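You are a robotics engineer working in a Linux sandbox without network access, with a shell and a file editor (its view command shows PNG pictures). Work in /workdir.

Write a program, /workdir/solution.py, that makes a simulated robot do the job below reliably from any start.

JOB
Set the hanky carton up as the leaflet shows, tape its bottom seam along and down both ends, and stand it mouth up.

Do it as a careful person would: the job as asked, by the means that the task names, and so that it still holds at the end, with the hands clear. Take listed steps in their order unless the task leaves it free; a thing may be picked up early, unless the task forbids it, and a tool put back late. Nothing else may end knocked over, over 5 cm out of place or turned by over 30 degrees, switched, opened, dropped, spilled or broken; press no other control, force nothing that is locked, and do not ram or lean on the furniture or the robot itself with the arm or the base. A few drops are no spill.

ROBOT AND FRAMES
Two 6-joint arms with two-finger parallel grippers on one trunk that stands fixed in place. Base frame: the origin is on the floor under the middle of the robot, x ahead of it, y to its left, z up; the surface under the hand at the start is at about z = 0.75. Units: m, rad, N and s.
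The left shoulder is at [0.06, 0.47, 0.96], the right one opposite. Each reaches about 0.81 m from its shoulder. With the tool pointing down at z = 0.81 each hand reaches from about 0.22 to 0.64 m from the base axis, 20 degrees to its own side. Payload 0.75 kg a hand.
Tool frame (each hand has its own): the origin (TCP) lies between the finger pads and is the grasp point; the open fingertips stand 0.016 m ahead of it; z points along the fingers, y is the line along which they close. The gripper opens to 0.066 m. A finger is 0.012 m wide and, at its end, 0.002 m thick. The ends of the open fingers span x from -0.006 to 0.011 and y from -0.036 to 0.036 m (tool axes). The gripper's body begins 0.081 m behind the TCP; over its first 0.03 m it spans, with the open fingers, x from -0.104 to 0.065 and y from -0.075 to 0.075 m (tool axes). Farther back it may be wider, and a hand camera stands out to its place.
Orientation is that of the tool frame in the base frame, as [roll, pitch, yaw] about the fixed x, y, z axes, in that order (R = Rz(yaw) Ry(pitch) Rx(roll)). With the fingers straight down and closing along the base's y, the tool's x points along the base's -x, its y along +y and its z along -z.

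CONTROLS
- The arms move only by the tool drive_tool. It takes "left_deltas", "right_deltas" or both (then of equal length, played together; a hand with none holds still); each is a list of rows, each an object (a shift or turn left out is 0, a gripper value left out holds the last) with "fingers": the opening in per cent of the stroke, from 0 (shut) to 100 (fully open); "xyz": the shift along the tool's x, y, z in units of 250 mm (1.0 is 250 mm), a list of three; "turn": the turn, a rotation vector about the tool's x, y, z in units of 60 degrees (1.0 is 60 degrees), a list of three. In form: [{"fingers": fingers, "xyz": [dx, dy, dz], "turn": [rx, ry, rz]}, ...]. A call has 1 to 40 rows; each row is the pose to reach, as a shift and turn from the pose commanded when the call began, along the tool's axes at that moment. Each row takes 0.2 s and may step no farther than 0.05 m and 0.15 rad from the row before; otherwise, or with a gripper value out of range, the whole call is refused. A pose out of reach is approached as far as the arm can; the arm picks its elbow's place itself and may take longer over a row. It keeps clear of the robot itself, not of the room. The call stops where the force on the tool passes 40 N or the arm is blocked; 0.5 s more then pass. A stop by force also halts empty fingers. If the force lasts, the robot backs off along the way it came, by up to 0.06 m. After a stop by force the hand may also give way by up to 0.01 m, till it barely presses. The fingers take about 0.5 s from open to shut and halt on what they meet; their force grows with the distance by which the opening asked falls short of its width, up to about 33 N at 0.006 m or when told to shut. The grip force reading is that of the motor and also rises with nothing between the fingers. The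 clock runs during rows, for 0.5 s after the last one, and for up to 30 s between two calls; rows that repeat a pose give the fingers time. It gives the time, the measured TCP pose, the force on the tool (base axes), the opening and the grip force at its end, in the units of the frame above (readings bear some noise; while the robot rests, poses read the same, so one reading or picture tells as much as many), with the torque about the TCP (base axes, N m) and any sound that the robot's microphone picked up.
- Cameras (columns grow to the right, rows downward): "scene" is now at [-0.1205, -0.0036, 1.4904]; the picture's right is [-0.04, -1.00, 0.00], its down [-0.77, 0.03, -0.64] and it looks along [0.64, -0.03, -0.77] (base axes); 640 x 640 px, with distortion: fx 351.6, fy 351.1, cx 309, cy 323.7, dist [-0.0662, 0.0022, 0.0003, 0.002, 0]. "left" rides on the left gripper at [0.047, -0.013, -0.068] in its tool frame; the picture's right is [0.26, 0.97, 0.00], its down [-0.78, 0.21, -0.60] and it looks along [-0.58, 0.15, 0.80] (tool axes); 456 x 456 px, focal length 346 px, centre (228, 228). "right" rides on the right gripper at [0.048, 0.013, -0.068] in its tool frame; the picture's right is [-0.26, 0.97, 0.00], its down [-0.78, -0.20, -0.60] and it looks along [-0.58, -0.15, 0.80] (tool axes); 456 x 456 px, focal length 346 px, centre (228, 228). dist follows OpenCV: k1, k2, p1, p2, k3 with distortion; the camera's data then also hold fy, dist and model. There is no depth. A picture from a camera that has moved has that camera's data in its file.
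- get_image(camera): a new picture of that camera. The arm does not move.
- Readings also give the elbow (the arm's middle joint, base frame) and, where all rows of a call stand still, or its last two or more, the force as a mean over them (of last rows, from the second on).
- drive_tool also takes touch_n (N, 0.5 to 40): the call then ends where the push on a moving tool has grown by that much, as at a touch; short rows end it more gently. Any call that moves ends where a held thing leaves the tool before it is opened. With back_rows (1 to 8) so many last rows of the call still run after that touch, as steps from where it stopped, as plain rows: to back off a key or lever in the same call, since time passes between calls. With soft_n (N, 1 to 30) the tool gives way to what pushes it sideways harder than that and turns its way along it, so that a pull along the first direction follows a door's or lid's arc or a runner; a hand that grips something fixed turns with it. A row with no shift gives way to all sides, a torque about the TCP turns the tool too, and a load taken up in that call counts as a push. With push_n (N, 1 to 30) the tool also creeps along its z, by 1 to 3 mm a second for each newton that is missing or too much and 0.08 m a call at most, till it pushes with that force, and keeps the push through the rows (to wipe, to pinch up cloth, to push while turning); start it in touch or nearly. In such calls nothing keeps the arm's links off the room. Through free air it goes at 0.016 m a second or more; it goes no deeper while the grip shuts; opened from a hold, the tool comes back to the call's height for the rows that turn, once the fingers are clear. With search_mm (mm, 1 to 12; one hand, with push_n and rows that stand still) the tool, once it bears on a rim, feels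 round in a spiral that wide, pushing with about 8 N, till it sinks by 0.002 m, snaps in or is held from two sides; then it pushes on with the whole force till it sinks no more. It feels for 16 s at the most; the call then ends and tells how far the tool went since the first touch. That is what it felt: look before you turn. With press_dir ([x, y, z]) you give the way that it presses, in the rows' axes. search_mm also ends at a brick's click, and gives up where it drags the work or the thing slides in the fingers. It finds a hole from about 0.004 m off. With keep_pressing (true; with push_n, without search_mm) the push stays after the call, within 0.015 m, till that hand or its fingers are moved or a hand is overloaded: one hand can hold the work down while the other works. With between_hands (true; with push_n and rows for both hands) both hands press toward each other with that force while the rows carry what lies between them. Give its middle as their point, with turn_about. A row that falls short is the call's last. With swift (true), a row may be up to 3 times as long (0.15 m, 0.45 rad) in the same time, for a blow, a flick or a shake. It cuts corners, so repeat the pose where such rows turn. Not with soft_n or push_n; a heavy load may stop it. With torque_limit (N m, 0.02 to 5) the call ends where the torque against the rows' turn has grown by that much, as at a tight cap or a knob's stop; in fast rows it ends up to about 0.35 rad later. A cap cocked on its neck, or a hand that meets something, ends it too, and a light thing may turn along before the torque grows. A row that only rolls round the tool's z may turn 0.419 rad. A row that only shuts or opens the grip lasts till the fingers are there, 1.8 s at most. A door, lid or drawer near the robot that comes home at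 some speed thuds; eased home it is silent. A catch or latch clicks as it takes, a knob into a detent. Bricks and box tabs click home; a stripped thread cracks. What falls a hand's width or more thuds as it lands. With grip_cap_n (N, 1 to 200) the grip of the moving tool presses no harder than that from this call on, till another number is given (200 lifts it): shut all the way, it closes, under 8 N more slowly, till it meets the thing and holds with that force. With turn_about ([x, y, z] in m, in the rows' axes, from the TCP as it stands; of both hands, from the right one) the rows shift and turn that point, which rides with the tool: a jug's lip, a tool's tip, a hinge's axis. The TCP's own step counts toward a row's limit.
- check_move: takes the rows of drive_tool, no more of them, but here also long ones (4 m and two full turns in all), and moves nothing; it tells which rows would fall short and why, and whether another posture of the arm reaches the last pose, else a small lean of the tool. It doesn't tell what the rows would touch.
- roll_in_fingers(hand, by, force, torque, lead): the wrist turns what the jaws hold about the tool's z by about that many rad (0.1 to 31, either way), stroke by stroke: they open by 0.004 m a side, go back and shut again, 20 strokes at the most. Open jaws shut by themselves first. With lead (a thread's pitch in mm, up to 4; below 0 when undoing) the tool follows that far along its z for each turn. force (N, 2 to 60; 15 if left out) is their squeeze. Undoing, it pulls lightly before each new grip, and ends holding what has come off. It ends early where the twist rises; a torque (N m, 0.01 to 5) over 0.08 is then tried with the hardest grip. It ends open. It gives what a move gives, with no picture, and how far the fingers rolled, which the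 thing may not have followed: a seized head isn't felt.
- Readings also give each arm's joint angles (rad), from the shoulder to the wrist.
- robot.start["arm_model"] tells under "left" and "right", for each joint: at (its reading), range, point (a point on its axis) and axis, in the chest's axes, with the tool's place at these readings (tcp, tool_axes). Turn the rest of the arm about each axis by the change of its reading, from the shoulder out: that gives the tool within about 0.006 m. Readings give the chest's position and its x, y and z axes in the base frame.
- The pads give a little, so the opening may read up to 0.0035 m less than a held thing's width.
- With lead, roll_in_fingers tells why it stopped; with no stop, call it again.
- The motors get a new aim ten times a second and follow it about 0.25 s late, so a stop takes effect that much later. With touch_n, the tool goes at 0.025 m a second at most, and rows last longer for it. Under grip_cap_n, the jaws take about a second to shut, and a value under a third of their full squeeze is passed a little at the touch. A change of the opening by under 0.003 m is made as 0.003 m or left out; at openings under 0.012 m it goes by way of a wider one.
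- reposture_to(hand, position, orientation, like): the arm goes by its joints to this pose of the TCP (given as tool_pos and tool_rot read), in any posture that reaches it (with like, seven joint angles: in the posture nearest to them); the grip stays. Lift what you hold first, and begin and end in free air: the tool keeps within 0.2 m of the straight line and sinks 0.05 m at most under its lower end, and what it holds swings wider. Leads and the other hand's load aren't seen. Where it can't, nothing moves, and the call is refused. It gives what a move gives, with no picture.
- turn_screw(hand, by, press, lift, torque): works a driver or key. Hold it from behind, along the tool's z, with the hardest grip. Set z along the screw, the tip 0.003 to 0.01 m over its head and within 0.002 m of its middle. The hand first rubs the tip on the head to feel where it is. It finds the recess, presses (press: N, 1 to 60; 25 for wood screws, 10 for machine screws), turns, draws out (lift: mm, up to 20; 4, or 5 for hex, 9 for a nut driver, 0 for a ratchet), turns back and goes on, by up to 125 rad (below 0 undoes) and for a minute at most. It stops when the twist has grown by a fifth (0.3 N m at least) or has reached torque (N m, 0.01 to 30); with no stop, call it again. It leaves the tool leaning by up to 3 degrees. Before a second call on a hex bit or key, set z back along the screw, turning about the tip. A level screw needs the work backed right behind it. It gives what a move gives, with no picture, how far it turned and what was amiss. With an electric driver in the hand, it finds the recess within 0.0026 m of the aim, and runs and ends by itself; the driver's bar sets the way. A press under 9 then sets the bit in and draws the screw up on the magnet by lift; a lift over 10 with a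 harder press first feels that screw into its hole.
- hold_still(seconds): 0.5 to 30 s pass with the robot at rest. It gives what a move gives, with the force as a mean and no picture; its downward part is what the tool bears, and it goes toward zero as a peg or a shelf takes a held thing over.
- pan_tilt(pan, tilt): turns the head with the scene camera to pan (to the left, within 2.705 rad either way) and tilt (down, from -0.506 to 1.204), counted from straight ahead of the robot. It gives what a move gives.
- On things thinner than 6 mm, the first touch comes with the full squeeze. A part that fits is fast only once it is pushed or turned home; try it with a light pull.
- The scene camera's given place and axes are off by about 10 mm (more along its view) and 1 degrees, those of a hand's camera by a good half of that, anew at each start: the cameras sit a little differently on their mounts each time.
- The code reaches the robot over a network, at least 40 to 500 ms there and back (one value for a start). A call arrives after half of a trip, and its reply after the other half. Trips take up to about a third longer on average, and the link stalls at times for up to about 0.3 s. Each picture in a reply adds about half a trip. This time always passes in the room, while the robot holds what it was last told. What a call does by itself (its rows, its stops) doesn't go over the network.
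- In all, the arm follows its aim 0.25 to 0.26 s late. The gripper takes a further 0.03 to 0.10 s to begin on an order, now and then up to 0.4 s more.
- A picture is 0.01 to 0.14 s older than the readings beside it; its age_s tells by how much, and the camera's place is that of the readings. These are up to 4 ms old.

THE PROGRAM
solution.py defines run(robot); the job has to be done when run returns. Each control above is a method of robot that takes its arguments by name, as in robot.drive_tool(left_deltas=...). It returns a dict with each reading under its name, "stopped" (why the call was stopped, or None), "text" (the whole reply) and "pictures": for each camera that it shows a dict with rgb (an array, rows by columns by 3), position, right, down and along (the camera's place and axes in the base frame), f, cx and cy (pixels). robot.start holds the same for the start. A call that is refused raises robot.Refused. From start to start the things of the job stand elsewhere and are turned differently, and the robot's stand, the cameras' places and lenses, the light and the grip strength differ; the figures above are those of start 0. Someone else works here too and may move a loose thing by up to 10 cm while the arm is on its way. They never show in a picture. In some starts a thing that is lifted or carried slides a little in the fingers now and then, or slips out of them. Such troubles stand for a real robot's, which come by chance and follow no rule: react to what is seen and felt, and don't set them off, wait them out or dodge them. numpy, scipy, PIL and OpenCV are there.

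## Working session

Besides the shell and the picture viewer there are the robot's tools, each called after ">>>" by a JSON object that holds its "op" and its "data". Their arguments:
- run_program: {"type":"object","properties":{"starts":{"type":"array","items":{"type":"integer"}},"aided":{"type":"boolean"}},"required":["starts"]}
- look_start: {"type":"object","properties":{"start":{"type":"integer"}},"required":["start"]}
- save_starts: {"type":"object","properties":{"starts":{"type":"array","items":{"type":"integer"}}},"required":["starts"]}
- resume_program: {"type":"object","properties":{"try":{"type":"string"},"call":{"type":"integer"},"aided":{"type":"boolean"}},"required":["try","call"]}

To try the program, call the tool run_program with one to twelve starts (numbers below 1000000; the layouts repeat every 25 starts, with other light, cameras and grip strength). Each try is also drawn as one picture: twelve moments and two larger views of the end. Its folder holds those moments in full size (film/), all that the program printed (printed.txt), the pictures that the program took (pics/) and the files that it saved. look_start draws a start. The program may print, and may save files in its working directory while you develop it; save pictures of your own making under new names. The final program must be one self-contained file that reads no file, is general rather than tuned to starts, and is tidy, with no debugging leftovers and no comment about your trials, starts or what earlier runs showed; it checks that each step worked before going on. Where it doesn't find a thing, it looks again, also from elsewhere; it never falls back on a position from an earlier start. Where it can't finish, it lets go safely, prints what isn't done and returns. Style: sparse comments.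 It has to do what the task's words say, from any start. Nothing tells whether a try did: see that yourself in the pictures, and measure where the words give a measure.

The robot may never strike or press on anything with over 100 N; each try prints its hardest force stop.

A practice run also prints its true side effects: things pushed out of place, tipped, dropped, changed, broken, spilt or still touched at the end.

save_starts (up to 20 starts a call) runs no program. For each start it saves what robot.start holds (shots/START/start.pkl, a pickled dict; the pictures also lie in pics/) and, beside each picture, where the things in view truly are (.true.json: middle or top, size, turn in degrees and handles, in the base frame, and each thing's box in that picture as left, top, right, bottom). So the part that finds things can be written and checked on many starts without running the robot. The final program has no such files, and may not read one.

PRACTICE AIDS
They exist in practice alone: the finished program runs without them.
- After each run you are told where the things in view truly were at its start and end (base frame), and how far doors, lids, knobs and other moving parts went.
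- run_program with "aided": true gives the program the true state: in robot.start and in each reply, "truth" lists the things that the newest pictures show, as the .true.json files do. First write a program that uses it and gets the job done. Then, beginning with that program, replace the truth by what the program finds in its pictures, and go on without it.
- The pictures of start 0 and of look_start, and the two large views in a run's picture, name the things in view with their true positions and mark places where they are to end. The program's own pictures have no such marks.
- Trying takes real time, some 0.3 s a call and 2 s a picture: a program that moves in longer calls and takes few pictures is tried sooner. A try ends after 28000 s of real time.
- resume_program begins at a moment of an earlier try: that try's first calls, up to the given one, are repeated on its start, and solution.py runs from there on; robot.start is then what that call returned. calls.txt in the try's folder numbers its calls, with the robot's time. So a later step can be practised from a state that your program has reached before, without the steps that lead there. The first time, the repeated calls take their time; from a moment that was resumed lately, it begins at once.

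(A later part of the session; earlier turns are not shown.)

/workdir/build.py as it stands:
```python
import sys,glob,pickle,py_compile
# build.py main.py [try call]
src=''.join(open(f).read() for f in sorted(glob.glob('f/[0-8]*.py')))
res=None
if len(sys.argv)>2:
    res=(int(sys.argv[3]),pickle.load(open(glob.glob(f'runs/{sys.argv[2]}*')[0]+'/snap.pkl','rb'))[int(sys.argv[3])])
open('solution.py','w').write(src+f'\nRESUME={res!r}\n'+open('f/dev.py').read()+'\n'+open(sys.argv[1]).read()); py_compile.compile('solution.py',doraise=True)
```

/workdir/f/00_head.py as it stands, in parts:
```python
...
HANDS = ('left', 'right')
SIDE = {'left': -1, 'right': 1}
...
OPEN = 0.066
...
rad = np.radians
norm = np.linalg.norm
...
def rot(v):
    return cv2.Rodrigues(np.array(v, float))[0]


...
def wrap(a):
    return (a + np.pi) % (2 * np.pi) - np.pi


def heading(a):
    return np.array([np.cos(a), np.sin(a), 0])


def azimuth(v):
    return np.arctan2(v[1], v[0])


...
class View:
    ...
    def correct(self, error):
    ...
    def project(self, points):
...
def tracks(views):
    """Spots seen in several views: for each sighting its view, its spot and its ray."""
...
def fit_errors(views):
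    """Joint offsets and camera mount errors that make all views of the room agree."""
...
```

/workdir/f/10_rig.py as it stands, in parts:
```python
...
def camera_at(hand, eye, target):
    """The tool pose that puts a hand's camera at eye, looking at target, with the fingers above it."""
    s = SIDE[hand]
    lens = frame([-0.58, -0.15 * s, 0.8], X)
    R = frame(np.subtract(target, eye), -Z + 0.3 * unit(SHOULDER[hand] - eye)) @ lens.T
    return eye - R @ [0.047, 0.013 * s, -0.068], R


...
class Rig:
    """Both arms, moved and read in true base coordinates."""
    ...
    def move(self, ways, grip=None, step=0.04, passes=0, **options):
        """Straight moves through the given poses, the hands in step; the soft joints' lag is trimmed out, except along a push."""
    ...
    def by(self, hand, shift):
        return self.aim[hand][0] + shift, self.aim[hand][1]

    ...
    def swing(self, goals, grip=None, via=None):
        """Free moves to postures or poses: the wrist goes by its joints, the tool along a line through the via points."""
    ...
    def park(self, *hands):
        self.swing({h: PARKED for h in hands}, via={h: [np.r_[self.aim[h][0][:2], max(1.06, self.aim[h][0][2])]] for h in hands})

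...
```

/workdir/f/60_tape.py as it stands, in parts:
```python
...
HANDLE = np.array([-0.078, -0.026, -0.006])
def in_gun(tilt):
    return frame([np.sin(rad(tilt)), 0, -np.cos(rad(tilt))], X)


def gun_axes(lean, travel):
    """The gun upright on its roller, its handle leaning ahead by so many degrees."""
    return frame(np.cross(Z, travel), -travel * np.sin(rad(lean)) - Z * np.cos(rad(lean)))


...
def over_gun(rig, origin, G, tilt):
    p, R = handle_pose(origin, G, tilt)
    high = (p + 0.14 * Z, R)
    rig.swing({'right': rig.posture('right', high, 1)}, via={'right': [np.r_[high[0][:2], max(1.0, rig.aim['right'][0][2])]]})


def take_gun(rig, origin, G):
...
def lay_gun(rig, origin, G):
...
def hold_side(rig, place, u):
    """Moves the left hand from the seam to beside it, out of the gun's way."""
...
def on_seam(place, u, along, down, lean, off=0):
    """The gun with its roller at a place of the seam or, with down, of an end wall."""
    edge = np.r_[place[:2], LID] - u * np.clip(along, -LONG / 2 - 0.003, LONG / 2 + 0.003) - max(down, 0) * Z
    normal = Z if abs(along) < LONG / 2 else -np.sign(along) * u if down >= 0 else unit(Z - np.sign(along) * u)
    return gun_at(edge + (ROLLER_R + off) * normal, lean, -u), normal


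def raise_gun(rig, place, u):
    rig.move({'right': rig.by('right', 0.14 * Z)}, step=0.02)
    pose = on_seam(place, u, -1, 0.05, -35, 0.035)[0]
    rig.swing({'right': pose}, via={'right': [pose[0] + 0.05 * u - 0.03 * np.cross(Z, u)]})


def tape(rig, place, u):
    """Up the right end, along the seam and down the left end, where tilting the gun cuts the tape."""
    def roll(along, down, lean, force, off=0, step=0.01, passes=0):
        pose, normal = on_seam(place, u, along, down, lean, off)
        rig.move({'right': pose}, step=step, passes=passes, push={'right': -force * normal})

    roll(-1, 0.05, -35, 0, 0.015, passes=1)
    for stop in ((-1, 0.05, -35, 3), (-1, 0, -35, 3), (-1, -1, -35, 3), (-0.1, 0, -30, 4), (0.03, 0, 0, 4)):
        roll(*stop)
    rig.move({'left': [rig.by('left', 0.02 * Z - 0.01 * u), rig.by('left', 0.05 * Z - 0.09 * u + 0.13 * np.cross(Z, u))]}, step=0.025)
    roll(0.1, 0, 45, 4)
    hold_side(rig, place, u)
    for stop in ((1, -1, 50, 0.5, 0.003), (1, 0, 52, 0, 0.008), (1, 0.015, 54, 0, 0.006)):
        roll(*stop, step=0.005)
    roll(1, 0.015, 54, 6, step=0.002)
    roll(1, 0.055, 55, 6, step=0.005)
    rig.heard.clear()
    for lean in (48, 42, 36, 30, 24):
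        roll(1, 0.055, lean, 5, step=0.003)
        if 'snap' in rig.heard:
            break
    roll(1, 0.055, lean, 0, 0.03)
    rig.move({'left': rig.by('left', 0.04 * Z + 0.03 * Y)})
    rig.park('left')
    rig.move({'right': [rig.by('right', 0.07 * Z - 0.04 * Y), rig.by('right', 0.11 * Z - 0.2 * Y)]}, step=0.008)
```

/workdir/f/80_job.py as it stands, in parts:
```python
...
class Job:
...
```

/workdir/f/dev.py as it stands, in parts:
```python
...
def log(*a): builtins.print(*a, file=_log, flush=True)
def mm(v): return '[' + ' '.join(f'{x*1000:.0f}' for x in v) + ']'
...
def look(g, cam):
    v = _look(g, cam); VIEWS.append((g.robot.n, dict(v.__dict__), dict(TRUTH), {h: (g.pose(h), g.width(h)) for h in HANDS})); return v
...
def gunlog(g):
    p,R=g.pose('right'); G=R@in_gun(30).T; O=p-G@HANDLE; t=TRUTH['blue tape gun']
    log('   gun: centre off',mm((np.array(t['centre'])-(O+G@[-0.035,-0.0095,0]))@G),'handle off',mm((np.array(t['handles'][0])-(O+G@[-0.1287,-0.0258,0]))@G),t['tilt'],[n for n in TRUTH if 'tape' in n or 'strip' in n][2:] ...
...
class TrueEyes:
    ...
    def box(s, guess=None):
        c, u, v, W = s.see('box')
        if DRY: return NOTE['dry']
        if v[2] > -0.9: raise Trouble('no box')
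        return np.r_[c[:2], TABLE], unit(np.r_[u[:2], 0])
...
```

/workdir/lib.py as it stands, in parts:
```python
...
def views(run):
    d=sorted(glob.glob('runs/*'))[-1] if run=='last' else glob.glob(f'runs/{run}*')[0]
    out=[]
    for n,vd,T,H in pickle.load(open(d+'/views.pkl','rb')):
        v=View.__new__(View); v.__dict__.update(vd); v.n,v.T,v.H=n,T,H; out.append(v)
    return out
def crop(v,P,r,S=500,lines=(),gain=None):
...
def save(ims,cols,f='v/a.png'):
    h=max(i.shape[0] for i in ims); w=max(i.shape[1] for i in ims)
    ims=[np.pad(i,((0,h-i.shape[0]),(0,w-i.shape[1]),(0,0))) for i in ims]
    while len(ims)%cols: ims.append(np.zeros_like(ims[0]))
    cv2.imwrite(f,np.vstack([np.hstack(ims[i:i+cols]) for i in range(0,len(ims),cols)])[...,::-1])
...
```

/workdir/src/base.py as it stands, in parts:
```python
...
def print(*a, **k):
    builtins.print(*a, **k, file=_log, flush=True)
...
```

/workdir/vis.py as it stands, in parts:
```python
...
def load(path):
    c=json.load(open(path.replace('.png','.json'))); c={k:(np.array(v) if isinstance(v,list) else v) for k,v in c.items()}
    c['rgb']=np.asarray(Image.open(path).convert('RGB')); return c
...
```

View /workdir/v/a.png

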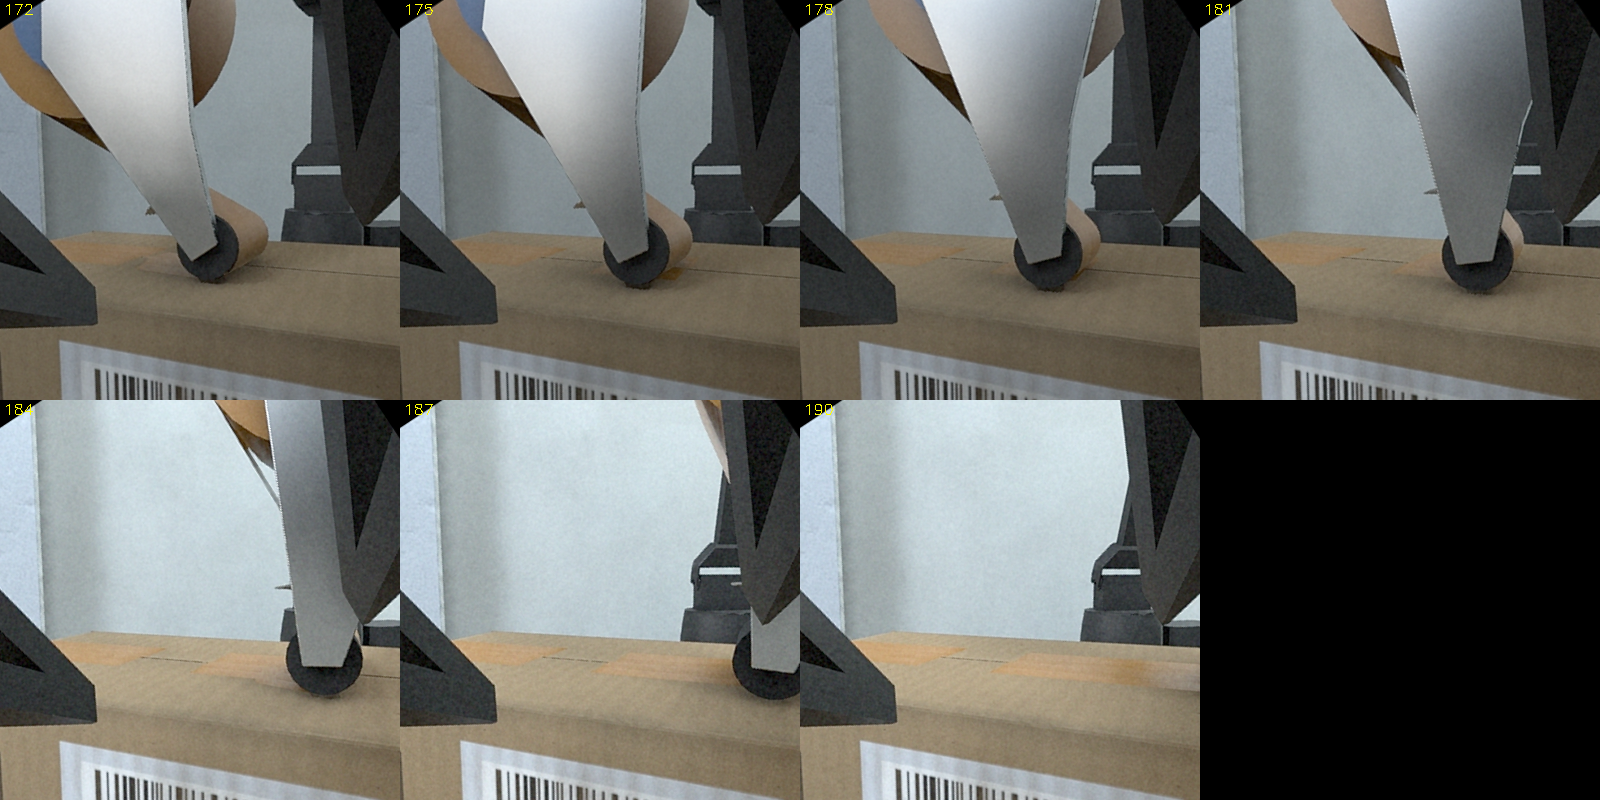

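```bash
cd /workdir && python3 - <<'E'
s=open('f/60_tape.py').read()
i=s.index('def tape(')
s=s[:i]+'''class Roller:
    """Rolls the gun over the carton and learns from each touch where the roller sits and the faces are."""

    def __init__(self, rig, place, u):
        self.rig, self.place, self.u = rig, place, u
        self.offset, self.doubt = np.zeros(4), np.diag([0.007, 0.005, 0.004, 0.004]) ** 2
        self.at = np.array([-1, 0.04, -35])

    def effect(self, lean):
        return np.c_[gun_axes(lean, -self.u)[:, :2], self.u, Z]

    def go(self, stop, force, off=0, step=0.01, passes=0, brace=None):
        rig, nose, poses = self.rig, self.rig.load['right'][2], []
        for along, down, lean in np.linspace(self.at, stop, 2 + int(abs(stop[2] - self.at[2]) / 5))[1:]:
            (p, R), normal = on_seam(self.place, self.u, along, down, lean, off)
            poses.append((p + self.effect(lean) @ self.offset, R))
        self.at, ways, push = np.array(stop), {'right': poses}, {'right': -force * normal}
        if brace is not None:
            ways['left'], push['left'] = rig.aim['left'], brace * normal - 6 * Z
        rig.move(ways, step=step, passes=passes, push=push)
        (p, R), (aim, A) = rig.pose('right'), poses[-1]
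        self.lag, self.slope = normal @ (p - aim + (R - A) @ nose), normal @ self.effect(lean)

    def press(self, stop, force=6, tries=1, **options):
        for _ in range(tries):
            self.go(stop, force, **options)
            gain = self.doubt @ self.slope / (self.slope @ self.doubt @ self.slope + 0.002 ** 2)
            self.offset += gain * self.lag
            self.doubt += 0.001 ** 2 * np.eye(4) - np.outer(gain, self.slope @ self.doubt)
            log('     lag', mm([self.lag]), 'offset', mm(self.offset), self.rig.heard)
            if self.lag > -0.003:
                break


def tape(rig, place, u):
    """Up the right end, along the seam and down the left end, where tilting the gun cuts the tape."""
    gun = Roller(rig, place, u)
    rig.heard.clear()
    gun.go((-1, 0.04, -35), 0, 0.015, passes=1)
    gun.press((-1, 0.04, -35), tries=3, step=0.004, brace=3)
    gun.press((-1, 0.01, -35), step=0.006, brace=3)
    gun.go((-1, -0.001, -35), 2, step=0.004, brace=0)
    gun.at[:2] = -0.098, 0
    gun.press((-0.098, 0, -35), tries=3, step=0.004)
    for stop in ((-0.06, 0, -25), (-0.02, 0, -12), (0.02, 0, 0)):
        gun.press(stop)
    rig.move({'left': [rig.by('left', 0.02 * Z - 0.01 * u), rig.by('left', 0.05 * Z - 0.09 * u + 0.13 * np.cross(Z, u))]}, step=0.025)
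    for stop in ((0.06, 0, 22), (0.095, 0, 45)):
        gun.press(stop)
    hold_side(rig, place, u)
    gun.go((0.104, 0, 48), 4, step=0.004)
    gun.at[:2] = 1, -1
    for stop, force, off in (((1, -1, 50), 0.5, 0.003), ((1, 0, 52), 0, 0.008), ((1, 0.015, 54), 0, 0.006)):
        gun.at[1] = stop[1]
        gun.go(stop, force, off, step=0.005)
    gun.press((1, 0.015, 54), tries=3, step=0.002)
    gun.press((1, 0.035, 55), step=0.005)
    gun.press((1, 0.06, 55), step=0.005)
    rig.heard.clear()
    for lean in (48, 42, 36, 30, 24):
        gun.go((1, 0.06, lean), 5, step=0.003)
        if 'snap' in rig.heard:
            break
    gun.go((1, 0.06, lean), 0, 0.03)
    rig.move({'left': rig.by('left', 0.04 * Z + 0.03 * Y)})
    rig.park('left')
    rig.move({'right': [rig.by('right', 0.07 * Z - 0.04 * Y), rig.by('right', 0.11 * Z - 0.2 * Y)]}, step=0.008)
'''
open('f/60_tape.py','w').write(s)
s=open('f/dev.py').read()
s+='''
def tails(g,place,u):
    v=np.cross(Z,u)
    for h in HANDS:
        W=np.r_[(place+SIDE[h]*0.105*u)[:2],0.89]; s=SIDE[h]
        pose=camera_at(h,W+s*(0.17*u-0.05*v)+0.06*Z,W)
        g.swing({h:pose},OPEN,{h:[pose[0]+0.1*Z]}); g.look(h); g.park(h)
'''
open('f/dev.py','w').write(s)
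E
cat > m/c.py <<'E'
def main(robot):
    g=Rig(robot); j=Job(g)
    def see(): g.look('right'); g.look('scene'); gunlog(g)
    rest=j.eyes.gun(); take_gun(g,*rest); see(); place,u=j.eyes.box()
    g.move({'right': g.by('right', 0.03 * Z)}, step=0.02); see()
    raise_gun(g,place,u); see()
    tape(g,place,u); see()
    over_gun(g,*rest,30); lay_gun(g,*rest); g.park('right'); g.look('scene'); tails(g,place,u)
E
python3 build.py m/c.py 053 140
```

```text
(no output)
```

>>> {"op": "resume_program", "data": {"try": "053_start10", "call": 140, "aided": true}}

```text
start 10: the program ran to its end; ended at 314 s after 68 calls; force stops 0; side effects: none; picture: runs/055_start10/film.png
truly, at the start (base frame, m): hanky carton middle [0.376, -0.07, 0.751], turned -81.0 degrees; hanky carton left wall middle [0.37, -0.036, 0.757], turned to 2.0 degrees (shut 90.0, open 0.0); hanky carton left bottom flap middle [0.284, -0.049, 0.757], turned to 0.0 degrees (shut 90.0, open 0.0); hanky carton left top flap middle [0.456, -0.022, 0.757], turned to 0.0 degrees (shut 90.0, open 0.0); hanky carton front bottom flap middle [0.287, -0.085, 0.751], turned to 0.0 degrees (shut 90.0, open 0.0); hanky carton front top flap middle [0.465, -0.056, 0.751], turned to 0.0 degrees (shut 90.0, open 0.0); hanky carton back bottom flap middle [0.309, -0.223, 0.76], turned to 0.0 degrees (shut 90.0, open 0.0); hanky carton back wall middle [0.398, -0.208, 0.76], turned to 178.0 degrees (shut 90.0, open 0.0); hanky carton back top flap middle [0.487, -0.194, 0.76], turned to 0.0 degrees (shut 90.0, open 0.0); marker pen middle [0.555, 0.275, 0.759], turned 7.0 degrees; carton leaflet middle [0.714, -0.073, 0.883], turned -81.0 degrees; new tape roll middle [0.555, 0.365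, 0.774], turned -90.0 degrees; blue tape gun middle [0.413, -0.455, 0.779], turned -8.0 degrees
truly, at the end (base frame, m): hanky carton middle [0.239, 0.15, 0.875], turned -52.0 degrees; hanky carton back bottom flap middle [0.336, 0.217, 0.955], turned to 45.6 degrees (shut 90.0, open 0.0); hanky carton left bottom flap middle [0.253, 0.246, 0.926], turned to 91.5 degrees (shut 90.0, open 0.0); hanky carton back wall middle [0.357, 0.233, 0.875], turned to 92.8 degrees (shut 90.0, open 0.0); hanky carton front bottom flap middle [0.262, 0.167, 0.952], turned to 53.3 degrees (shut 90.0, open 0.0); hanky carton right bottom flap middle [0.343, 0.136, 0.927], turned to 90.2 degrees (shut 90.0, open 0.0); hanky carton left wall middle [0.233, 0.276, 0.875], turned to 87.2 degrees (shut 90.0, open 0.0); blue tape gun middle [0.418, -0.45, 0.779], turned -8.0 degrees; new tape roll middle [0.555, 0.365, 0.774], turned -90.0 degrees; marker pen middle [0.555, 0.275, 0.759], turned 7.0 degrees; hanky carton front top flap middle [0.239, 0.15, 0.785], turned to -0.1 degrees (shut 90.0, open 0.0)
truly, parts that move: hanky carton left wall turns from 90 (shut) to 0 (open) degrees: 2 at the start, 2 to 89.1 on the way, 87.2 at the end; hanky carton left bottom flap turns from 90 (shut) to 0 (open) degrees: 0 at the start, 0 to 91.6 on the way, 91.5 at the end; hanky carton left top flap turns from 90 (shut) to 0 (open) degrees: 0 at the start, 0 to 0 on the way, -0 at the end; hanky carton front bottom flap turns from 90 (shut) to 0 (open) degrees: 0 at the start, -1.3 to 90.4 on the way, 53.3 at the end; hanky carton front top flap turns from 90 (shut) to 0 (open) degrees: 0 at the start, -2.8 to 5.1 on the way, -0.1 at the end; hanky carton back bottom flap turns from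 90 (shut) to 0 (open) degrees: 0 at the start, -1.3 to 90.4 on the way, 45.6 at the end; hanky carton back wall turns from 90 (shut) to 0 (open) degrees: 178 at the start, 90.9 to 178 on the way, 92.8 at the end; hanky carton back top flap turns from 90 (shut) to 0 (open) degrees: 0 at the start, -2.3 to 2.1 on the way, 0.5 at the end
```

```bash
cd /workdir && ./L | sed 's/W=.*rB=[0-9]*//'; python3 - <<'E'
from lib import *
V=views('last')
R=[v for v in V if v.name=='right']
save([R[0].rgb,R[2].rgb,crop([v for v in V if v.name=='scene'][-1],[0.42,-0.06,0.88],85,456),V[-2].rgb[::-1,::-1],V[-1].rgb[::-1,::-1]],3)
E
```

```text
/workdir/runs/055_start10
141 see gun [449 -450 779] -8.0 0
142 see gun [449 -450 779] -8.0 0
-- take_gun
143 198s m r[369 -460 813] e[1 6 0] F[1 0 1]  [368 -137 875] -40/90
145 200s m r[370 -463 773] e[2 2 -0] F[1 0 2]  [368 -137 875] -40/90
146 202s g r[370 -464 773] e[2 2 -0] F[2 1 3] w22  [368 -137 875] -40/90
   gun: centre off [-0 3 2] handle off [-2 6 -2] 0 []
149 202s see box [414 -82 875] -42 v[-0. -0. -1.]  
150 203s m r[369 -465 804] e[1 -0 1] F[2 0 -5]  [368 -137 875] -40/90
   gun: centre off [-1 4 -4] handle off [0 2 5] 8 []
153 206s m r[369 -463 946] e[1 3 3] F[1 -0 -7]  [368 -137 875] -40/90
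154 212s sw r[633 -267 1018] e[-0 2 4] F[1 0 -3] w22  [368 -137 875] -40/90
   gun: centre off [-10 -1 -11] handle off [-9 -3 -2] 95 []
-- tape
158 214s m r[620 -255 1023] e[1 -0 -1] F[7 1 -4]  [368 -137 875] -40/90
159 215s m r[604 -242 1022] e[-3 3 -2] F[10 -3 -4] l[348 -21 949] e[2 1 -0] F[-1 4 20]  [365 -134 879] -40/90
     lag [-8] offset [4 -3 -2 0] []
160 216s m r[601 -241 1023] e[-1 -0 1] F[10 -3 -5] l[348 -21 949] e[2 1 0] F[-3 2 22]  [364 -133 880] -40/90
     lag [-2] offset [5 -4 -3 0] []
161 218s m r[599 -237 1048] e[-2 3 -4] F[4 -3 -7] l[348 -21 949] e[2 0 0] F[-1 2 20]  [363 -133 880] -40/90
     lag [-3] offset [5 -4 -4 0] []
162 219s m r[597 -235 1065] e[0 0 -6] F[2 -0 -7] l[347 -21 949] e[2 0 0] F[2 -1 22]  [363 -133 880] -40/90
163 221s m r[589 -235 1055] e[6 -11 -19] F[8 -1 -4]  [363 -133 880] -40/90
     lag [-27] offset [20 4 -2 -8] []
  !! 164 drive_tool heard: rip, rip
164 223s m r[588 -234 1034] e[5 -11 -15] F[5 -3 -2]  fT=2 [362 -133 880] -40/90
     lag [-25] offset [28 9 -2 -13] ['rip', 'rip']
165 224s m r[588 -236 1018] e[5 -12 -16] F[4 -4 -2]  fT=2 [362 -133 880] -40/90
     lag [-23] offset [34 12 -1 -18] ['rip', 'rip']
166 226s m r[554 -210 1024] e[14 -23 -19] F[11 -3 -4]  fT=3 [362 -133 881] -40/90
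     lag [-28] offset [45 9 5 -25] ['rip', 'rip']
167 228s m r[511 -171 1028] e[22 -30 -19] F[12 -3 -4]  fT=4 [360 -134 881] -40/90
     lag [-27] offset [56 -1 14 -32] ['rip', 'rip']
  !! 168 drive_tool heard: snap
168 231s m r[463 -124 1021] e[25 -29 -19] F[12 -3 -4]  fT=5 [337 -110 877] -36/90
     lag [-20] offset [62 -11 20 -38] ['rip', 'rip', 'snap']
169 233s m l[365 136 1003] e[-0 1 5] F[3 -3 1]  [292 18 875] -35/90
170 236s m r[363 -36 1009] e[-7 -1 -19] F[-2 -3 -4]  [283 27 875] -37/90
     lag [-20] offset [62 -24 26 -46] ['rip', 'rip', 'snap']
171 239s m r[318 12 979] e[11 -9 -13] F[2 -6 -0]  [260 77 875] -35/90
     lag [-17] offset [57 -33 27 -55] ['rip', 'rip', 'snap']
-- hold_side
172 242s sw l[425 -37 979] e[-0 -0 1] F[-5 4 0] w0  [260 82 875] -36/90
173 243s m l[426 -37 953] e[1 -0 2] F[1 -1 2]  [260 82 875] -36/90
174 243s m l[424 -33 918] e[-1 4 -27] F[0 0 1]  [260 82 875] -36/90
175 245s m r[313 24 976] e[23 -12 -0] F[4 -8 3]  fT=-2 [261 87 875] -35/90
176 247s m r[305 35 982] e[28 -12 11] F[6 -10 1]  fT=-3 [259 95 878] -34/89
177 248s m r[247 62 953] e[-21 7 -4] F[-0 -4 -3]  [240 150 875] -52/90
178 250s m r[266 56 938] e[-2 1 -0] F[-0 -4 -3]  [240 150 875] -52/90
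179 251s m r[293 41 934] e[21 -11 -4] F[0 3 -5]  [240 150 875] -52/90
     lag [-31] offset [71 -32 42 -44] ['rip', 'rip', 'snap']
180 254s m r[304 24 939] e[11 -10 -3] F[-1 6 -6]  [240 150 875] -52/90
     lag [-20] offset [77 -30 49 -41] ['rip', 'rip', 'snap']
181 256s m r[315 14 940] e[13 -11 -2] F[-0 6 -7]  [240 150 875] -52/90
     lag [-22] offset [82 -28 55 -40] ['rip', 'rip', 'snap']
182 257s m r[321 10 924] e[11 -9 3] F[-2 1 -3]  [240 150 875] -52/90
     lag [-19] offset [86 -26 59 -39] ['rip', 'rip', 'snap']
183 259s m r[335 -0 899] e[19 -13 2] F[-0 0 -2]  [240 150 875] -52/90
     lag [-28] offset [92 -22 66 -38] ['rip', 'rip', 'snap']
184 261s m r[347 -13 903] e[14 -11 -1] F[1 5 -7]  [240 150 875] -52/90
185 263s m r[350 -16 912] e[11 -9 1] F[-0 4 -6]  [240 150 875] -52/90
186 264s m r[352 -20 920] e[8 -7 4] F[-1 3 -4]  [240 150 875] -52/90
187 266s m r[367 -29 929] e[16 -11 9] F[1 3 0]  [240 150 875] -52/90
188 267s m r[376 -37 934] e[18 -12 11] F[0 2 4]  [240 150 875] -52/90
189 268s m r[340 -4 934] e[4 1 11] F[-1 -4 7]  [240 150 875] -52/90
190 269s m l[428 -7 983] e[2 -0 -2] F[6 -4 -0]  [240 150 875] -52/90
191 273s sw l[431 357 1130] e[-3 3 2] F[4 -1 1] w0  [240 150 875] -52/90
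192 280s m r[336 -203 1042] e[0 1 9] F[2 4 -4]  [240 150 875] -52/90
   gun: centre off [-4 4 -5] handle off [-4 1 -3] 92 []
195 286s sw r[370 -464 915] e[2 2 2] F[-3 -1 -5] w22  [240 150 875] -52/90
-- lay_gun
197 289s m r[370 -464 804] e[1 1 1] F[1 -0 -2]  [240 150 875] -52/90
198 290s m r[369 -464 776] e[1 2 1] F[0 -0 -2]  [240 150 875] -52/90
199 291s g r[370 -464 777] e[2 1 2] F[-0 -0 0] w66  [240 150 875] -52/90
200 294s m r[368 -463 914] e[-0 3 1] F[1 1 -3]  [240 150 875] -52/90
201 299s sw r[434 -355 1126] e[0 -1 -2] F[-4 -1 -3] w66  [240 150 875] -52/90
203 302s sw l[290 63 951] e[7 -9 30] F[1 -0 20] w66  [245 143 882] -52/90
205 306s sw l[431 355 1126] e[-2 2 -2] F[-3 0 -2] w66  [239 150 875] -52/90
206 310s sw r[516 -238 909] e[3 6 -7] F[-0 1 -1] w66  [239 150 875] -52/90
208 314s sw r[433 -356 1130] e[-0 -2 2] F[4 1 2] w66  [239 150 875] -52/90
```

View /workdir/v/a.png

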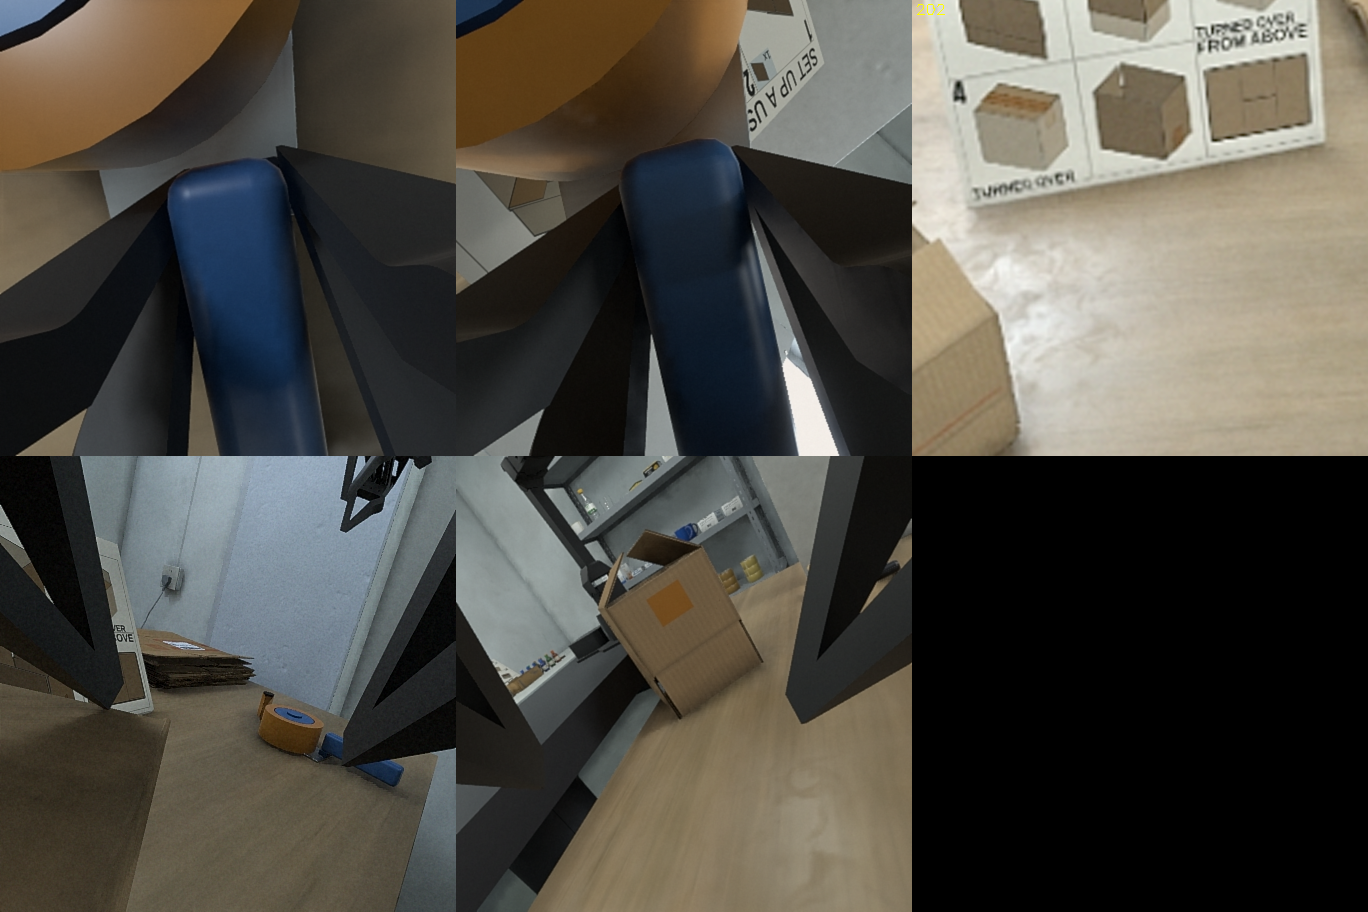

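```bash
cd /workdir && cat > chk.py <<'E'
from lib import *
from scipy.optimize import least_squares
def check(base,extra):
    V=views(base)[:17]; W=[v for r in extra for v in views(r) if v.name!='scene']
    err,agree,doubt=fit_errors(V)
    for k in err: print(k,'mount',mm(err[k][:3]),np.degrees(err[k][3:6]).round(1),'j',np.degrees(err[k][6:]).round(1),'+-',np.degrees(doubt[k][6:]).round(2))
    print(agree.astype(int))
    A=V+W
    for v in A: v.correct(err[v.name])
    view,spot,local=tracks(A)
    eyes=np.array([v.p for v in A])[view]; rays=np.einsum('nij,nj->ni',np.array([v.R for v in A])[view],local)
    P={}
    for s in np.unique(spot):
        k=np.flatnonzero((spot==s)&(view<17))
        if len(k)<3: continue
        M=np.eye(3)-rays[k,:,None]*rays[k,None]
        if np.linalg.eigvalsh(M.sum(0))[0]<0.02: continue
        p=np.linalg.solve(M.sum(0),np.einsum('nij,nj->i',M,eyes[k])); d=p-eyes[k]
        if (350*norm(np.cross(rays[k],d),axis=1)/norm(d,axis=1)).max()<1.5: P[s]=p
    for i,v in enumerate(A):
        k=[j for j in np.flatnonzero(view==i) if spot[j] in P]
        if len(k)<8: print(i,v.n,v.name,'few',len(k)); continue
        Q=np.array([P[spot[j]] for j in k])
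        def f(x):
            d=Q-v.p-x[:3]; d/=norm(d,axis=1,keepdims=True); return np.r_[350*np.cross(rays[k]@rot(x[3:]).T,d).ravel(),x[:3]/0.01]
        x=np.zeros(6)
        for sc in (10,3,1): x=least_squares(f,x,loss='cauchy',f_scale=sc).x
        print(i,v.n,v.name,len(k),(norm(f(x)[:-3].reshape(-1,3),axis=1)<1.5).sum(),'dp',mm(x[:3]),'dr',np.degrees(x[3:]).round(1),'q',None if v.q is None else v.q.round(2))
def mm(v): return '[' + ' '.join(f'{x*1000:.0f}' for x in v) + ']'
if __name__=='__main__': check(sys.argv[1],sys.argv[2:])
E
python3 chk.py 048_start10 052 054 055
```

```text
left mount [-1 -4 -2] [-0.5 -0.  -0.1] j [ 1.3  0.5 -0.1 -2.1 -1.   0.9] +- [0.02 0.06 0.05 0.02 0.02 0.45]
right mount [-4 -1 6] [-0.3  0.3  0.2] j [-0.6  0.1  0.4  0.4  1.3 -0.3] +- [0.03 0.05 0.03 0.01 0.01 0.45]
scene mount [-4 2 -5] [-1.3 -0.1  0.6] j [] +- []
[ 48 332 162 284  97 206 106 160 164 174 197 144 117 115 105 204 121]
0 3 left 37 37 dp [0 -0 0] dr [ 0.   0.1 -0. ] q [0.39 0.3  1.4  0.61 1.4  0.3 ]
1 4 right 179 179 dp [-0 -0 -0] dr [ 0.  -0.1  0. ] q [ 1.1  -0.41  2.2  -0.4   0.6   1.4 ]
2 6 left 112 112 dp [-0 -0 -1] dr [-0.  -0.1  0. ] q [ 0.79 -0.11  2.2   1.02  0.51  0.08]
3 7 right 162 162 dp [0 -0 0] dr [0. 0. 0.] q [ 0.9  -0.05  2.1  -0.29  0.6   0.99]
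4 9 left 62 62 dp [-1 -0 -0] dr [ 0.  -0.1  0.1] q [ 0.8  -0.42  2.31 -0.92  0.39  0.62]
5 10 right 119 119 dp [1 0 0] dr [-0.   0.1 -0. ] q [ 1.  -0.   1.8 -1.1  0.9 -1.9]
6 12 left 64 64 dp [-1 -1 0] dr [ 0.  -0.   0.1] q [ 0.9   0.09  1.41 -0.99  1.6  -0.2 ]
7 13 right 79 79 dp [1 -0 0] dr [0. 0. 0.] q [ 0.18 -0.92  2.4   0.08  0.39 -1.67]
8 15 left 110 110 dp [-0 -0 -0] dr [ 0.  -0.   0.1] q [ 1.2  -0.11  2.   -1.1   1.2  -0.9 ]
9 16 right 95 94 dp [1 -0 1] dr [-0.1  0.1  0. ] q [ 0.3  0.4  1.3  0.6  1.6 -0.6]
10 18 left 130 130 dp [-0 -0 -0] dr [0.  0.  0.1] q [ 1.   -0.    1.61 -0.9   0.9  -1.89]
11 19 right 63 63 dp [-0 1 -0] dr [ 0.   0.  -0.1] q [ 0.7  -0.1   2.29  2.09  0.7  -0.79]
12 21 left 64 64 dp [1 0 0] dr [-0.1  0.   0. ] q [ 0.49 -0.83  2.3  -0.48  0.4  -2.41]
13 22 right 29 29 dp [1 0 1] dr [ 0.   0.2 -0. ] q [ 0.5   0.4   1.99  2.3   1.4  -0.39]
14 24 left 88 87 dp [1 0 0] dr [ 0.1  0.  -0. ] q [ 0.19 -0.    1.41  0.91  1.71 -0.4 ]
15 25 right 112 111 dp [-0 0 0] dr [-0.  -0.  -0.1] q [0.11 0.19 2.5  2.11 1.2  0.41]
16 27 scene 87 87 dp [-1 1 -0] dr [-0.  -0.1 -0. ] q None
17 128 left 10 4 dp [0 27 -155] dr [-18.5 -16.2  -2.7] q [ 0.77  0.52  1.18  0.29  0.79 -0.41]
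18 129 right few 2
19 132 left 10 8 dp [-3 4 -3] dr [-0.1 -0.5 -0.4] q [ 0.83  0.53  1.17  0.25  0.78 -0.34]
20 133 right few 4
21 136 left 13 4 dp [-83 -197 -92] dr [ 16.  -19.7  27.7] q [ 0.84  0.54  1.16  0.21  0.77 -0.28]
22 137 right few 1
23 140 left 8 3 dp [-79 -204 -89] dr [ 17.4 -19.2  28.5] q [ 0.86  0.56  1.16  0.19  0.76 -0.25]
24 141 right few 3
25 144 left few 4
26 145 right few 2
27 148 left few 0
28 149 right few 2
29 152 left few 2
30 153 right few 2
31 156 left 13 12 dp [0 -1 1] dr [0.2 0.1 0. ] q [ 0.85  0.38  1.29  0.22  0.81 -0.3 ]
32 157 right few 4
33 153 right 21 6 dp [-0 -30 38] dr [-1.1  8.8  1.1] q [ 0.11  0.53  1.34  1.26  0.98 -1.  ]
34 156 right 15 5 dp [-123 -102 11] dr [-3.2 -4.3 -6.1] q [ 0.14  0.5   1.4   1.28  0.95 -1.01]
35 159 right 8 2 dp [-84 -148 136] dr [-6.3  8.8 -2.4] q [ 0.15  0.46  1.3   1.19  1.   -0.82]
36 162 right 8 3 dp [-95 -153 142] dr [-7.1  7.1 -2.7] q [ 0.15  0.44  1.32  1.17  0.99 -0.85]
37 165 right 13 7 dp [-2 -1 2] dr [-0.   0.4 -0.1] q [ 0.18  0.35  1.4   1.12  0.9  -0.91]
38 168 right few 1
39 172 left 26 22 dp [-180 -245 -107] dr [ 44.1 -80.5 -31.7] q [ 0.57  1.07  0.39  0.99  1.77 -1.11]
40 175 left 26 23 dp [-179 -244 -107] dr [ 43.4 -80.2 -31.4] q [ 0.57  1.08  0.39  0.99  1.78 -1.11]
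41 178 left 26 23 dp [-180 -243 -106] dr [ 43.3 -80.3 -31.6] q [ 0.57  1.08  0.38  0.99  1.78 -1.11]
42 181 left 23 18 dp [-180 -243 -107] dr [ 43.2 -80.5 -31.3] q [ 0.57  1.08  0.38  0.99  1.78 -1.11]
43 184 left 27 24 dp [-180 -244 -106] dr [ 43.5 -80.2 -31.4] q [ 0.57  1.08  0.38  0.99  1.78 -1.11]
44 187 left 25 22 dp [-180 -244 -106] dr [ 43.5 -80.4 -31.5] q [ 0.57  1.08  0.38  0.99  1.78 -1.11]
45 190 left 24 20 dp [-180 -244 -106] dr [ 43.3 -80.3 -31.5] q [ 0.57  1.08  0.38  0.99  1.78 -1.11]
46 147 right few 0
47 151 right few 1
48 155 right 23 12 dp [2 -3 3] dr [0.2 1.4 0.3] q [ 0.08  0.58  1.25  1.23  1.02 -0.96]
49 193 right few 4
50 204 left few 0
51 207 right few 0
```

```bash
cd /workdir && cat > gp.py <<'E'
from lib import *
from scipy.optimize import least_squares
def mm(v): return '[' + ' '.join(f'{x*1000:.0f}' for x in v) + ']'
def gun_pose(v):
    t=v.T['blue tape gun']; (p,R),w=v.H['right']; G0=R@in_gun(30).T; O0=p-G0@HANDLE
    def f(x):
        G=G0@rot(x[3:]); O=O0+G0@x[:3]
        return np.r_[(O+G@[-0.035,-0.0095,0]-t['centre'])/0.0005,(O+G@[-0.1287,-0.0258,0]-t['handles'][0])/0.0005,(np.degrees(np.arccos(G[2,2]))-t['tilt'])/0.4,np.degrees(wrap(azimuth(G[:,0])-rad(t['yaw'])))*norm(G[:2,0])**2/0.5,x[3:]/0.1]
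    r=least_squares(f,np.zeros(6)+1e-3); x=r.x
    return O0+G0@x[:3],G0@rot(x[3:]),x,r.cost
def circle(r,z,c=(0,0)): a=np.linspace(0,2*np.pi,200); return np.c_[c[0]+r*np.cos(a),c[1]+r*np.sin(a),0*a+z]
if __name__=='__main__':
    ims=[]
    for run,ns in (('055',(147,151,155,193)),('054',(153,168))):
      for v in views(run):
        if v.name=='right' and v.n in ns:
            O,G,x,c=gun_pose(v); print(v.n,'shift at grip',mm(x[:3]+np.cross(x[3:],HANDLE)),'rot',np.degrees(x[3:]).round(1),round(c,1),v.T['blue tape gun'])
            im=(255*np.clip(v.rgb*1.3/255,0,1)**0.7).astype(np.uint8).copy()
            for L in (circle(0.053,0.024),circle(0.053,-0.024),circle(0.038,0.024),np.array([[-0.11,-0.037,0.012],[-0.058,-0.037,0.012],[-0.058,-0.015,0.012],[-0.11,-0.015,0.012]])):
                uv=v.project(O+L@G.T); uv=uv[uv[:,0]>-5000]
                cv2.polylines(im,[np.round(uv).astype(np.int32)],False,(0,255,0),1)
            cv2.putText(im,str(v.n),(3,14),0,0.5,(255,255,0),1); ims.append(im)
    save(ims,3)
E
python3 gp.py | cut -c1-420
```

```text
147 shift at grip [-1 4 -0] rot [-0.1 -2.8 -1.9] 1.6 {'name': 'blue tape gun', 'centre': [0.415, -0.45, 0.779], 'size': [0.307, 0.125, 0.058], 'yaw': -10.0, 'tilt': 0, 'foot_top_z': [0.75, 0.808], 'handles': [[0.319, -0.451, 0.779]]}
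151 shift at grip [-1 3 1] rot [-0.2  5.4  0.9] 0.5 {'name': 'blue tape gun', 'centre': [0.414, -0.451, 0.805], 'size': [0.307, 0.125, 0.058], 'yaw': -7.0, 'tilt': 8, 'foot_top_z': [0.756, 0.854], 'handles': [[0.32, -0.456, 0.818]]}
155 shift at grip [-10 -2 -7] rot [-1.1  4.9  1.2] 0.7 {'name': 'blue tape gun', 'centre': [0.632, -0.259, 0.982], 'size': [0.307, 0.125, 0.058], 'yaw': 130.0, 'tilt': 95, 'foot_top_z': [0.818, 1.145], 'handles': [[0.655, -0.291, 1.068]]}
193 shift at grip [-4 3 -4] rot [-0.   0.9  1.5] 0.1 {'name': 'blue tape gun', 'centre': [0.361, -0.227, 1.014], 'size': [0.307, 0.125, 0.058], 'yaw': -37.0, 'tilt': 92, 'foot_top_z': [0.847, 1.18], 'handles': [[0.318, -0.193, 1.092]]}
153 shift at grip [-9 -1 -7] rot [-0.3  3.4  1.3] 0.4 {'name': 'blue tape gun', 'centre': [0.617, -0.248, 0.976], 'size': [0.307, 0.125, 0.058], 'yaw': 133.0, 'tilt': 93, 'foot_top_z': [0.814, 1.139], 'handles': [[0.642, -0.278, 1.063]]}
168 shift at grip [-9 -1 -4] rot [-1.3  3.1  0.9] 0.6 {'name': 'blue tape gun', 'centre': [0.434, -0.091, 1.085], 'size': [0.307, 0.125, 0.058], 'yaw': 45.0, 'tilt': 92, 'foot_top_z': [0.931, 1.24], 'handles': [[0.418, -0.082, 1.179]]}
```

View /workdir/v/a.png

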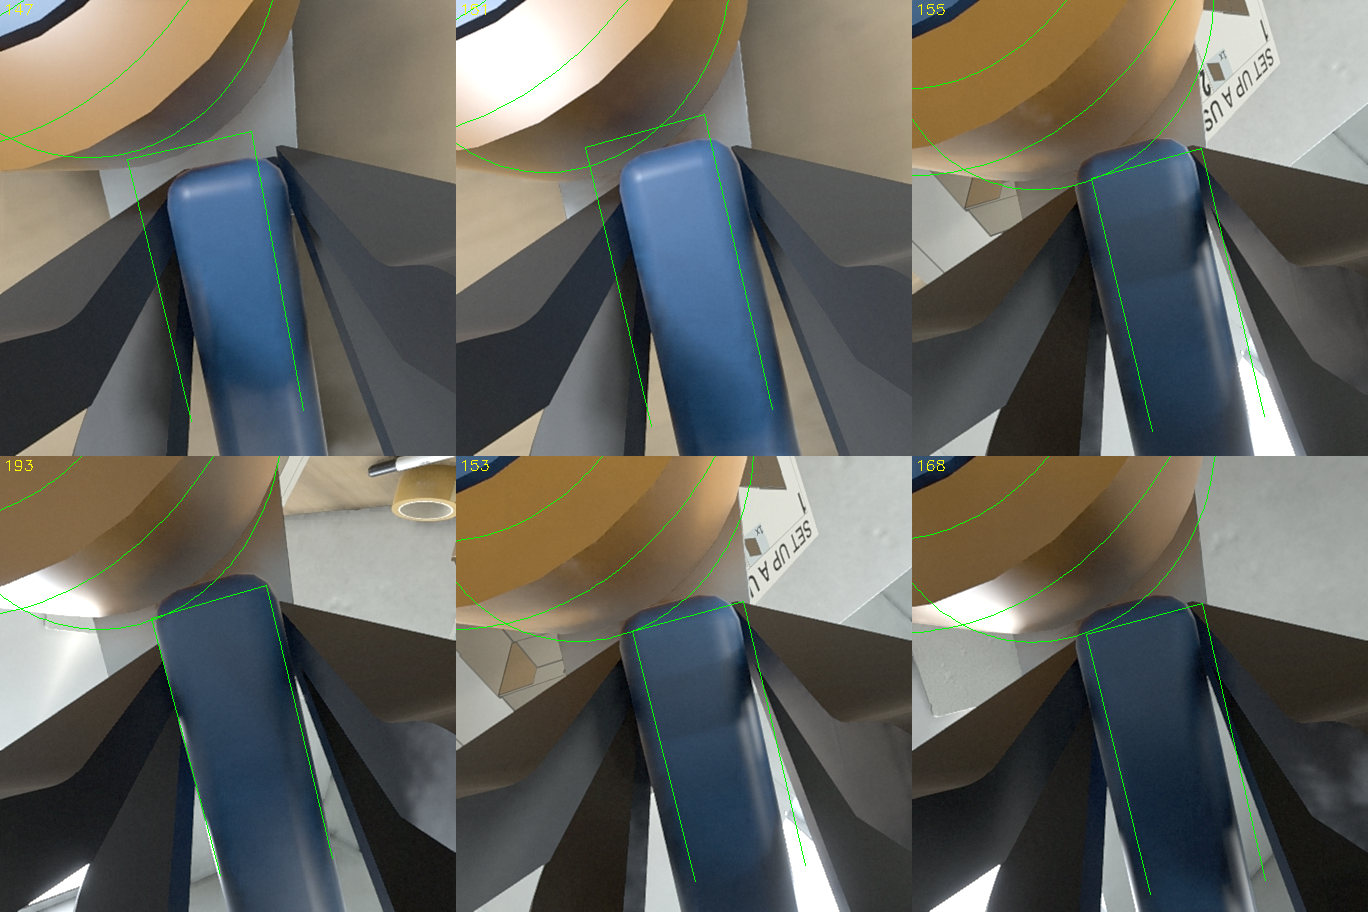

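```bash
cd /workdir && ls -d runs/* | tr '\n' ' '; cat > chk2.py <<'E'
from lib import *
import os
def mm(v): return '[' + ' '.join(f'{x*1000:.0f}' for x in v) + ']'
def cloud(V):
    view,spot,local=tracks(V)
    eyes=np.array([v.p for v in V])[view]; rays=np.einsum('nij,nj->ni',np.array([v.R for v in V])[view],local); P=[]
    for s in np.unique(spot):
        k=np.flatnonzero(spot==s); M=np.eye(3)-rays[k,:,None]*rays[k,None]
        if np.linalg.eigvalsh(M.sum(0))[0]<0.1: continue
        p=np.linalg.solve(M.sum(0),np.einsum('nij,nj->i',M,eyes[k])); d=p-eyes[k]
        if (350*norm(np.cross(rays[k],d),axis=1)/norm(d,axis=1)).max()<1.2: P.append(p)
    return np.array(P)
if __name__=='__main__':
  for d in sorted(glob.glob('runs/04[3-9]*')):
    V=views(d[5:])[:17]
    if len(V)<17 or V[0].n!=3: continue
    err,agree,doubt=fit_errors(V)
    for v in V: v.correct(err[v.name])
    P=cloud(V); T=V[-1].T
    print(d,len(P),[np.degrees(err[h][6:]).round(1) for h in HANDS])
    k=P[(abs(P[:,2]-0.755)<0.02)&(P[:,0]<1.1)]; print('  z hist',np.histogram(k[:,2],np.arange(0.735,0.776,0.002))[0])
    t=T['carton leaflet']; n=np.cross(Z,heading(rad(t['yaw']))); k=P[(norm(P-t['centre'],axis=1)<0.25)&(P[:,2]>0.78)]
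    c=k.mean(0); 
    for it in range(5):
        w=np.linalg.svd(k-c)[2][2]; r=(k-c)@w; k=k[abs(r)<max(0.002,2*np.median(abs(r))*1.5)]; c=k.mean(0)
    w*=np.sign(w[0]); print('  leaflet n',len(k),'dist',mm([(c-t['centre'])@w]),'yaw',round(np.degrees(azimuth(w))-90,1),t['yaw'],'tilt',round(np.degrees(np.arcsin(w[2])),1),t.get('tilt'))
E
python3 chk2.py
```

```text
runs/003_start1 runs/004_start1 runs/005_start6 runs/006_start6 runs/007_start6 runs/008_start6 runs/009_start6 runs/010_start6 runs/011_start6 runs/012_start6 runs/013_start6 runs/014_start6 runs/015_start6 runs/016_start6 runs/017_start6 runs/018_start11 runs/018_start3 runs/018_start6 runs/019_start6 runs/020_start6 runs/021_start6 runs/022_start6 runs/023_start6 runs/024_start6 runs/025_start6 runs/026_start6 runs/027_start6 runs/028_start6 runs/029_start6 runs/030_start6 runs/031_start6 runs/032_start6 runs/033_start6 runs/034_start6 runs/035_start6 runs/036_start6 runs/037_start6 runs/038_start6 runs/039_start6 runs/040_start6 runs/041_start6 runs/042_start6 runs/043_start6 runs/044_start6 runs/045_start6 runs/046_start6 runs/047_start10 runs/047_start6 runs/048_start10 runs/048_start6 runs/049_start10 runs/050_start10 runs/051_start10 runs/052_start10 runs/053_start10 runs/054_start10 runs/055_start10 runs/047_start10 488 [array([ 1.2,  0.5, -0.2, -2.1, -1. ,  1. ]), array([-0.6,  0.1,  0.4,  0.4,  1.3, -0.3])]
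  z hist [  0   0   0   0   0   0   0   1   2   1   3 141  42   4   6   3   2   2   2   1]
  leaflet n 262 dist [-18] yaw -81.8 -81.0 tilt -30.4 0
runs/047_start6 482 [array([ 2.2,  0.1, -0.2, -5.2, -2. ,  0.9]), array([-0.2,  0.1, -0.3, -0.7,  1.1, -2.4])]
  z hist [  0   0   0   0   0   1   0   0   0   0   0   0   4  29 154  12   6   5   0   0]
  leaflet n 238 dist [-18] yaw -74.0 -73.0 tilt -30.5 0
runs/048_start10 453 [array([ 1.3,  0.5, -0.1, -2.1, -1. ,  0.9]), array([-0.6,  0.1,  0.4,  0.4,  1.3, -0.3])]
  z hist [  0   0   0   0   0   0   0   0   3   0   3  54 127   2   4   1   2   1   2   1]
  leaflet n 233 dist [-19] yaw -81.8 -81.0 tilt -30.3 0
runs/048_start6 475 [array([ 2.2,  0.1, -0.2, -5.2, -2. ,  1.1]), array([-0.2,  0.1, -0.3, -0.7,  1.1, -2.3])]
  z hist [  0   0   0   0   0   0   0   0   0   1   0   2   3  40 147   9   4   2   1   2]
  leaflet n 237 dist [-18] yaw -74.0 -73.0 tilt -30.5 0
```

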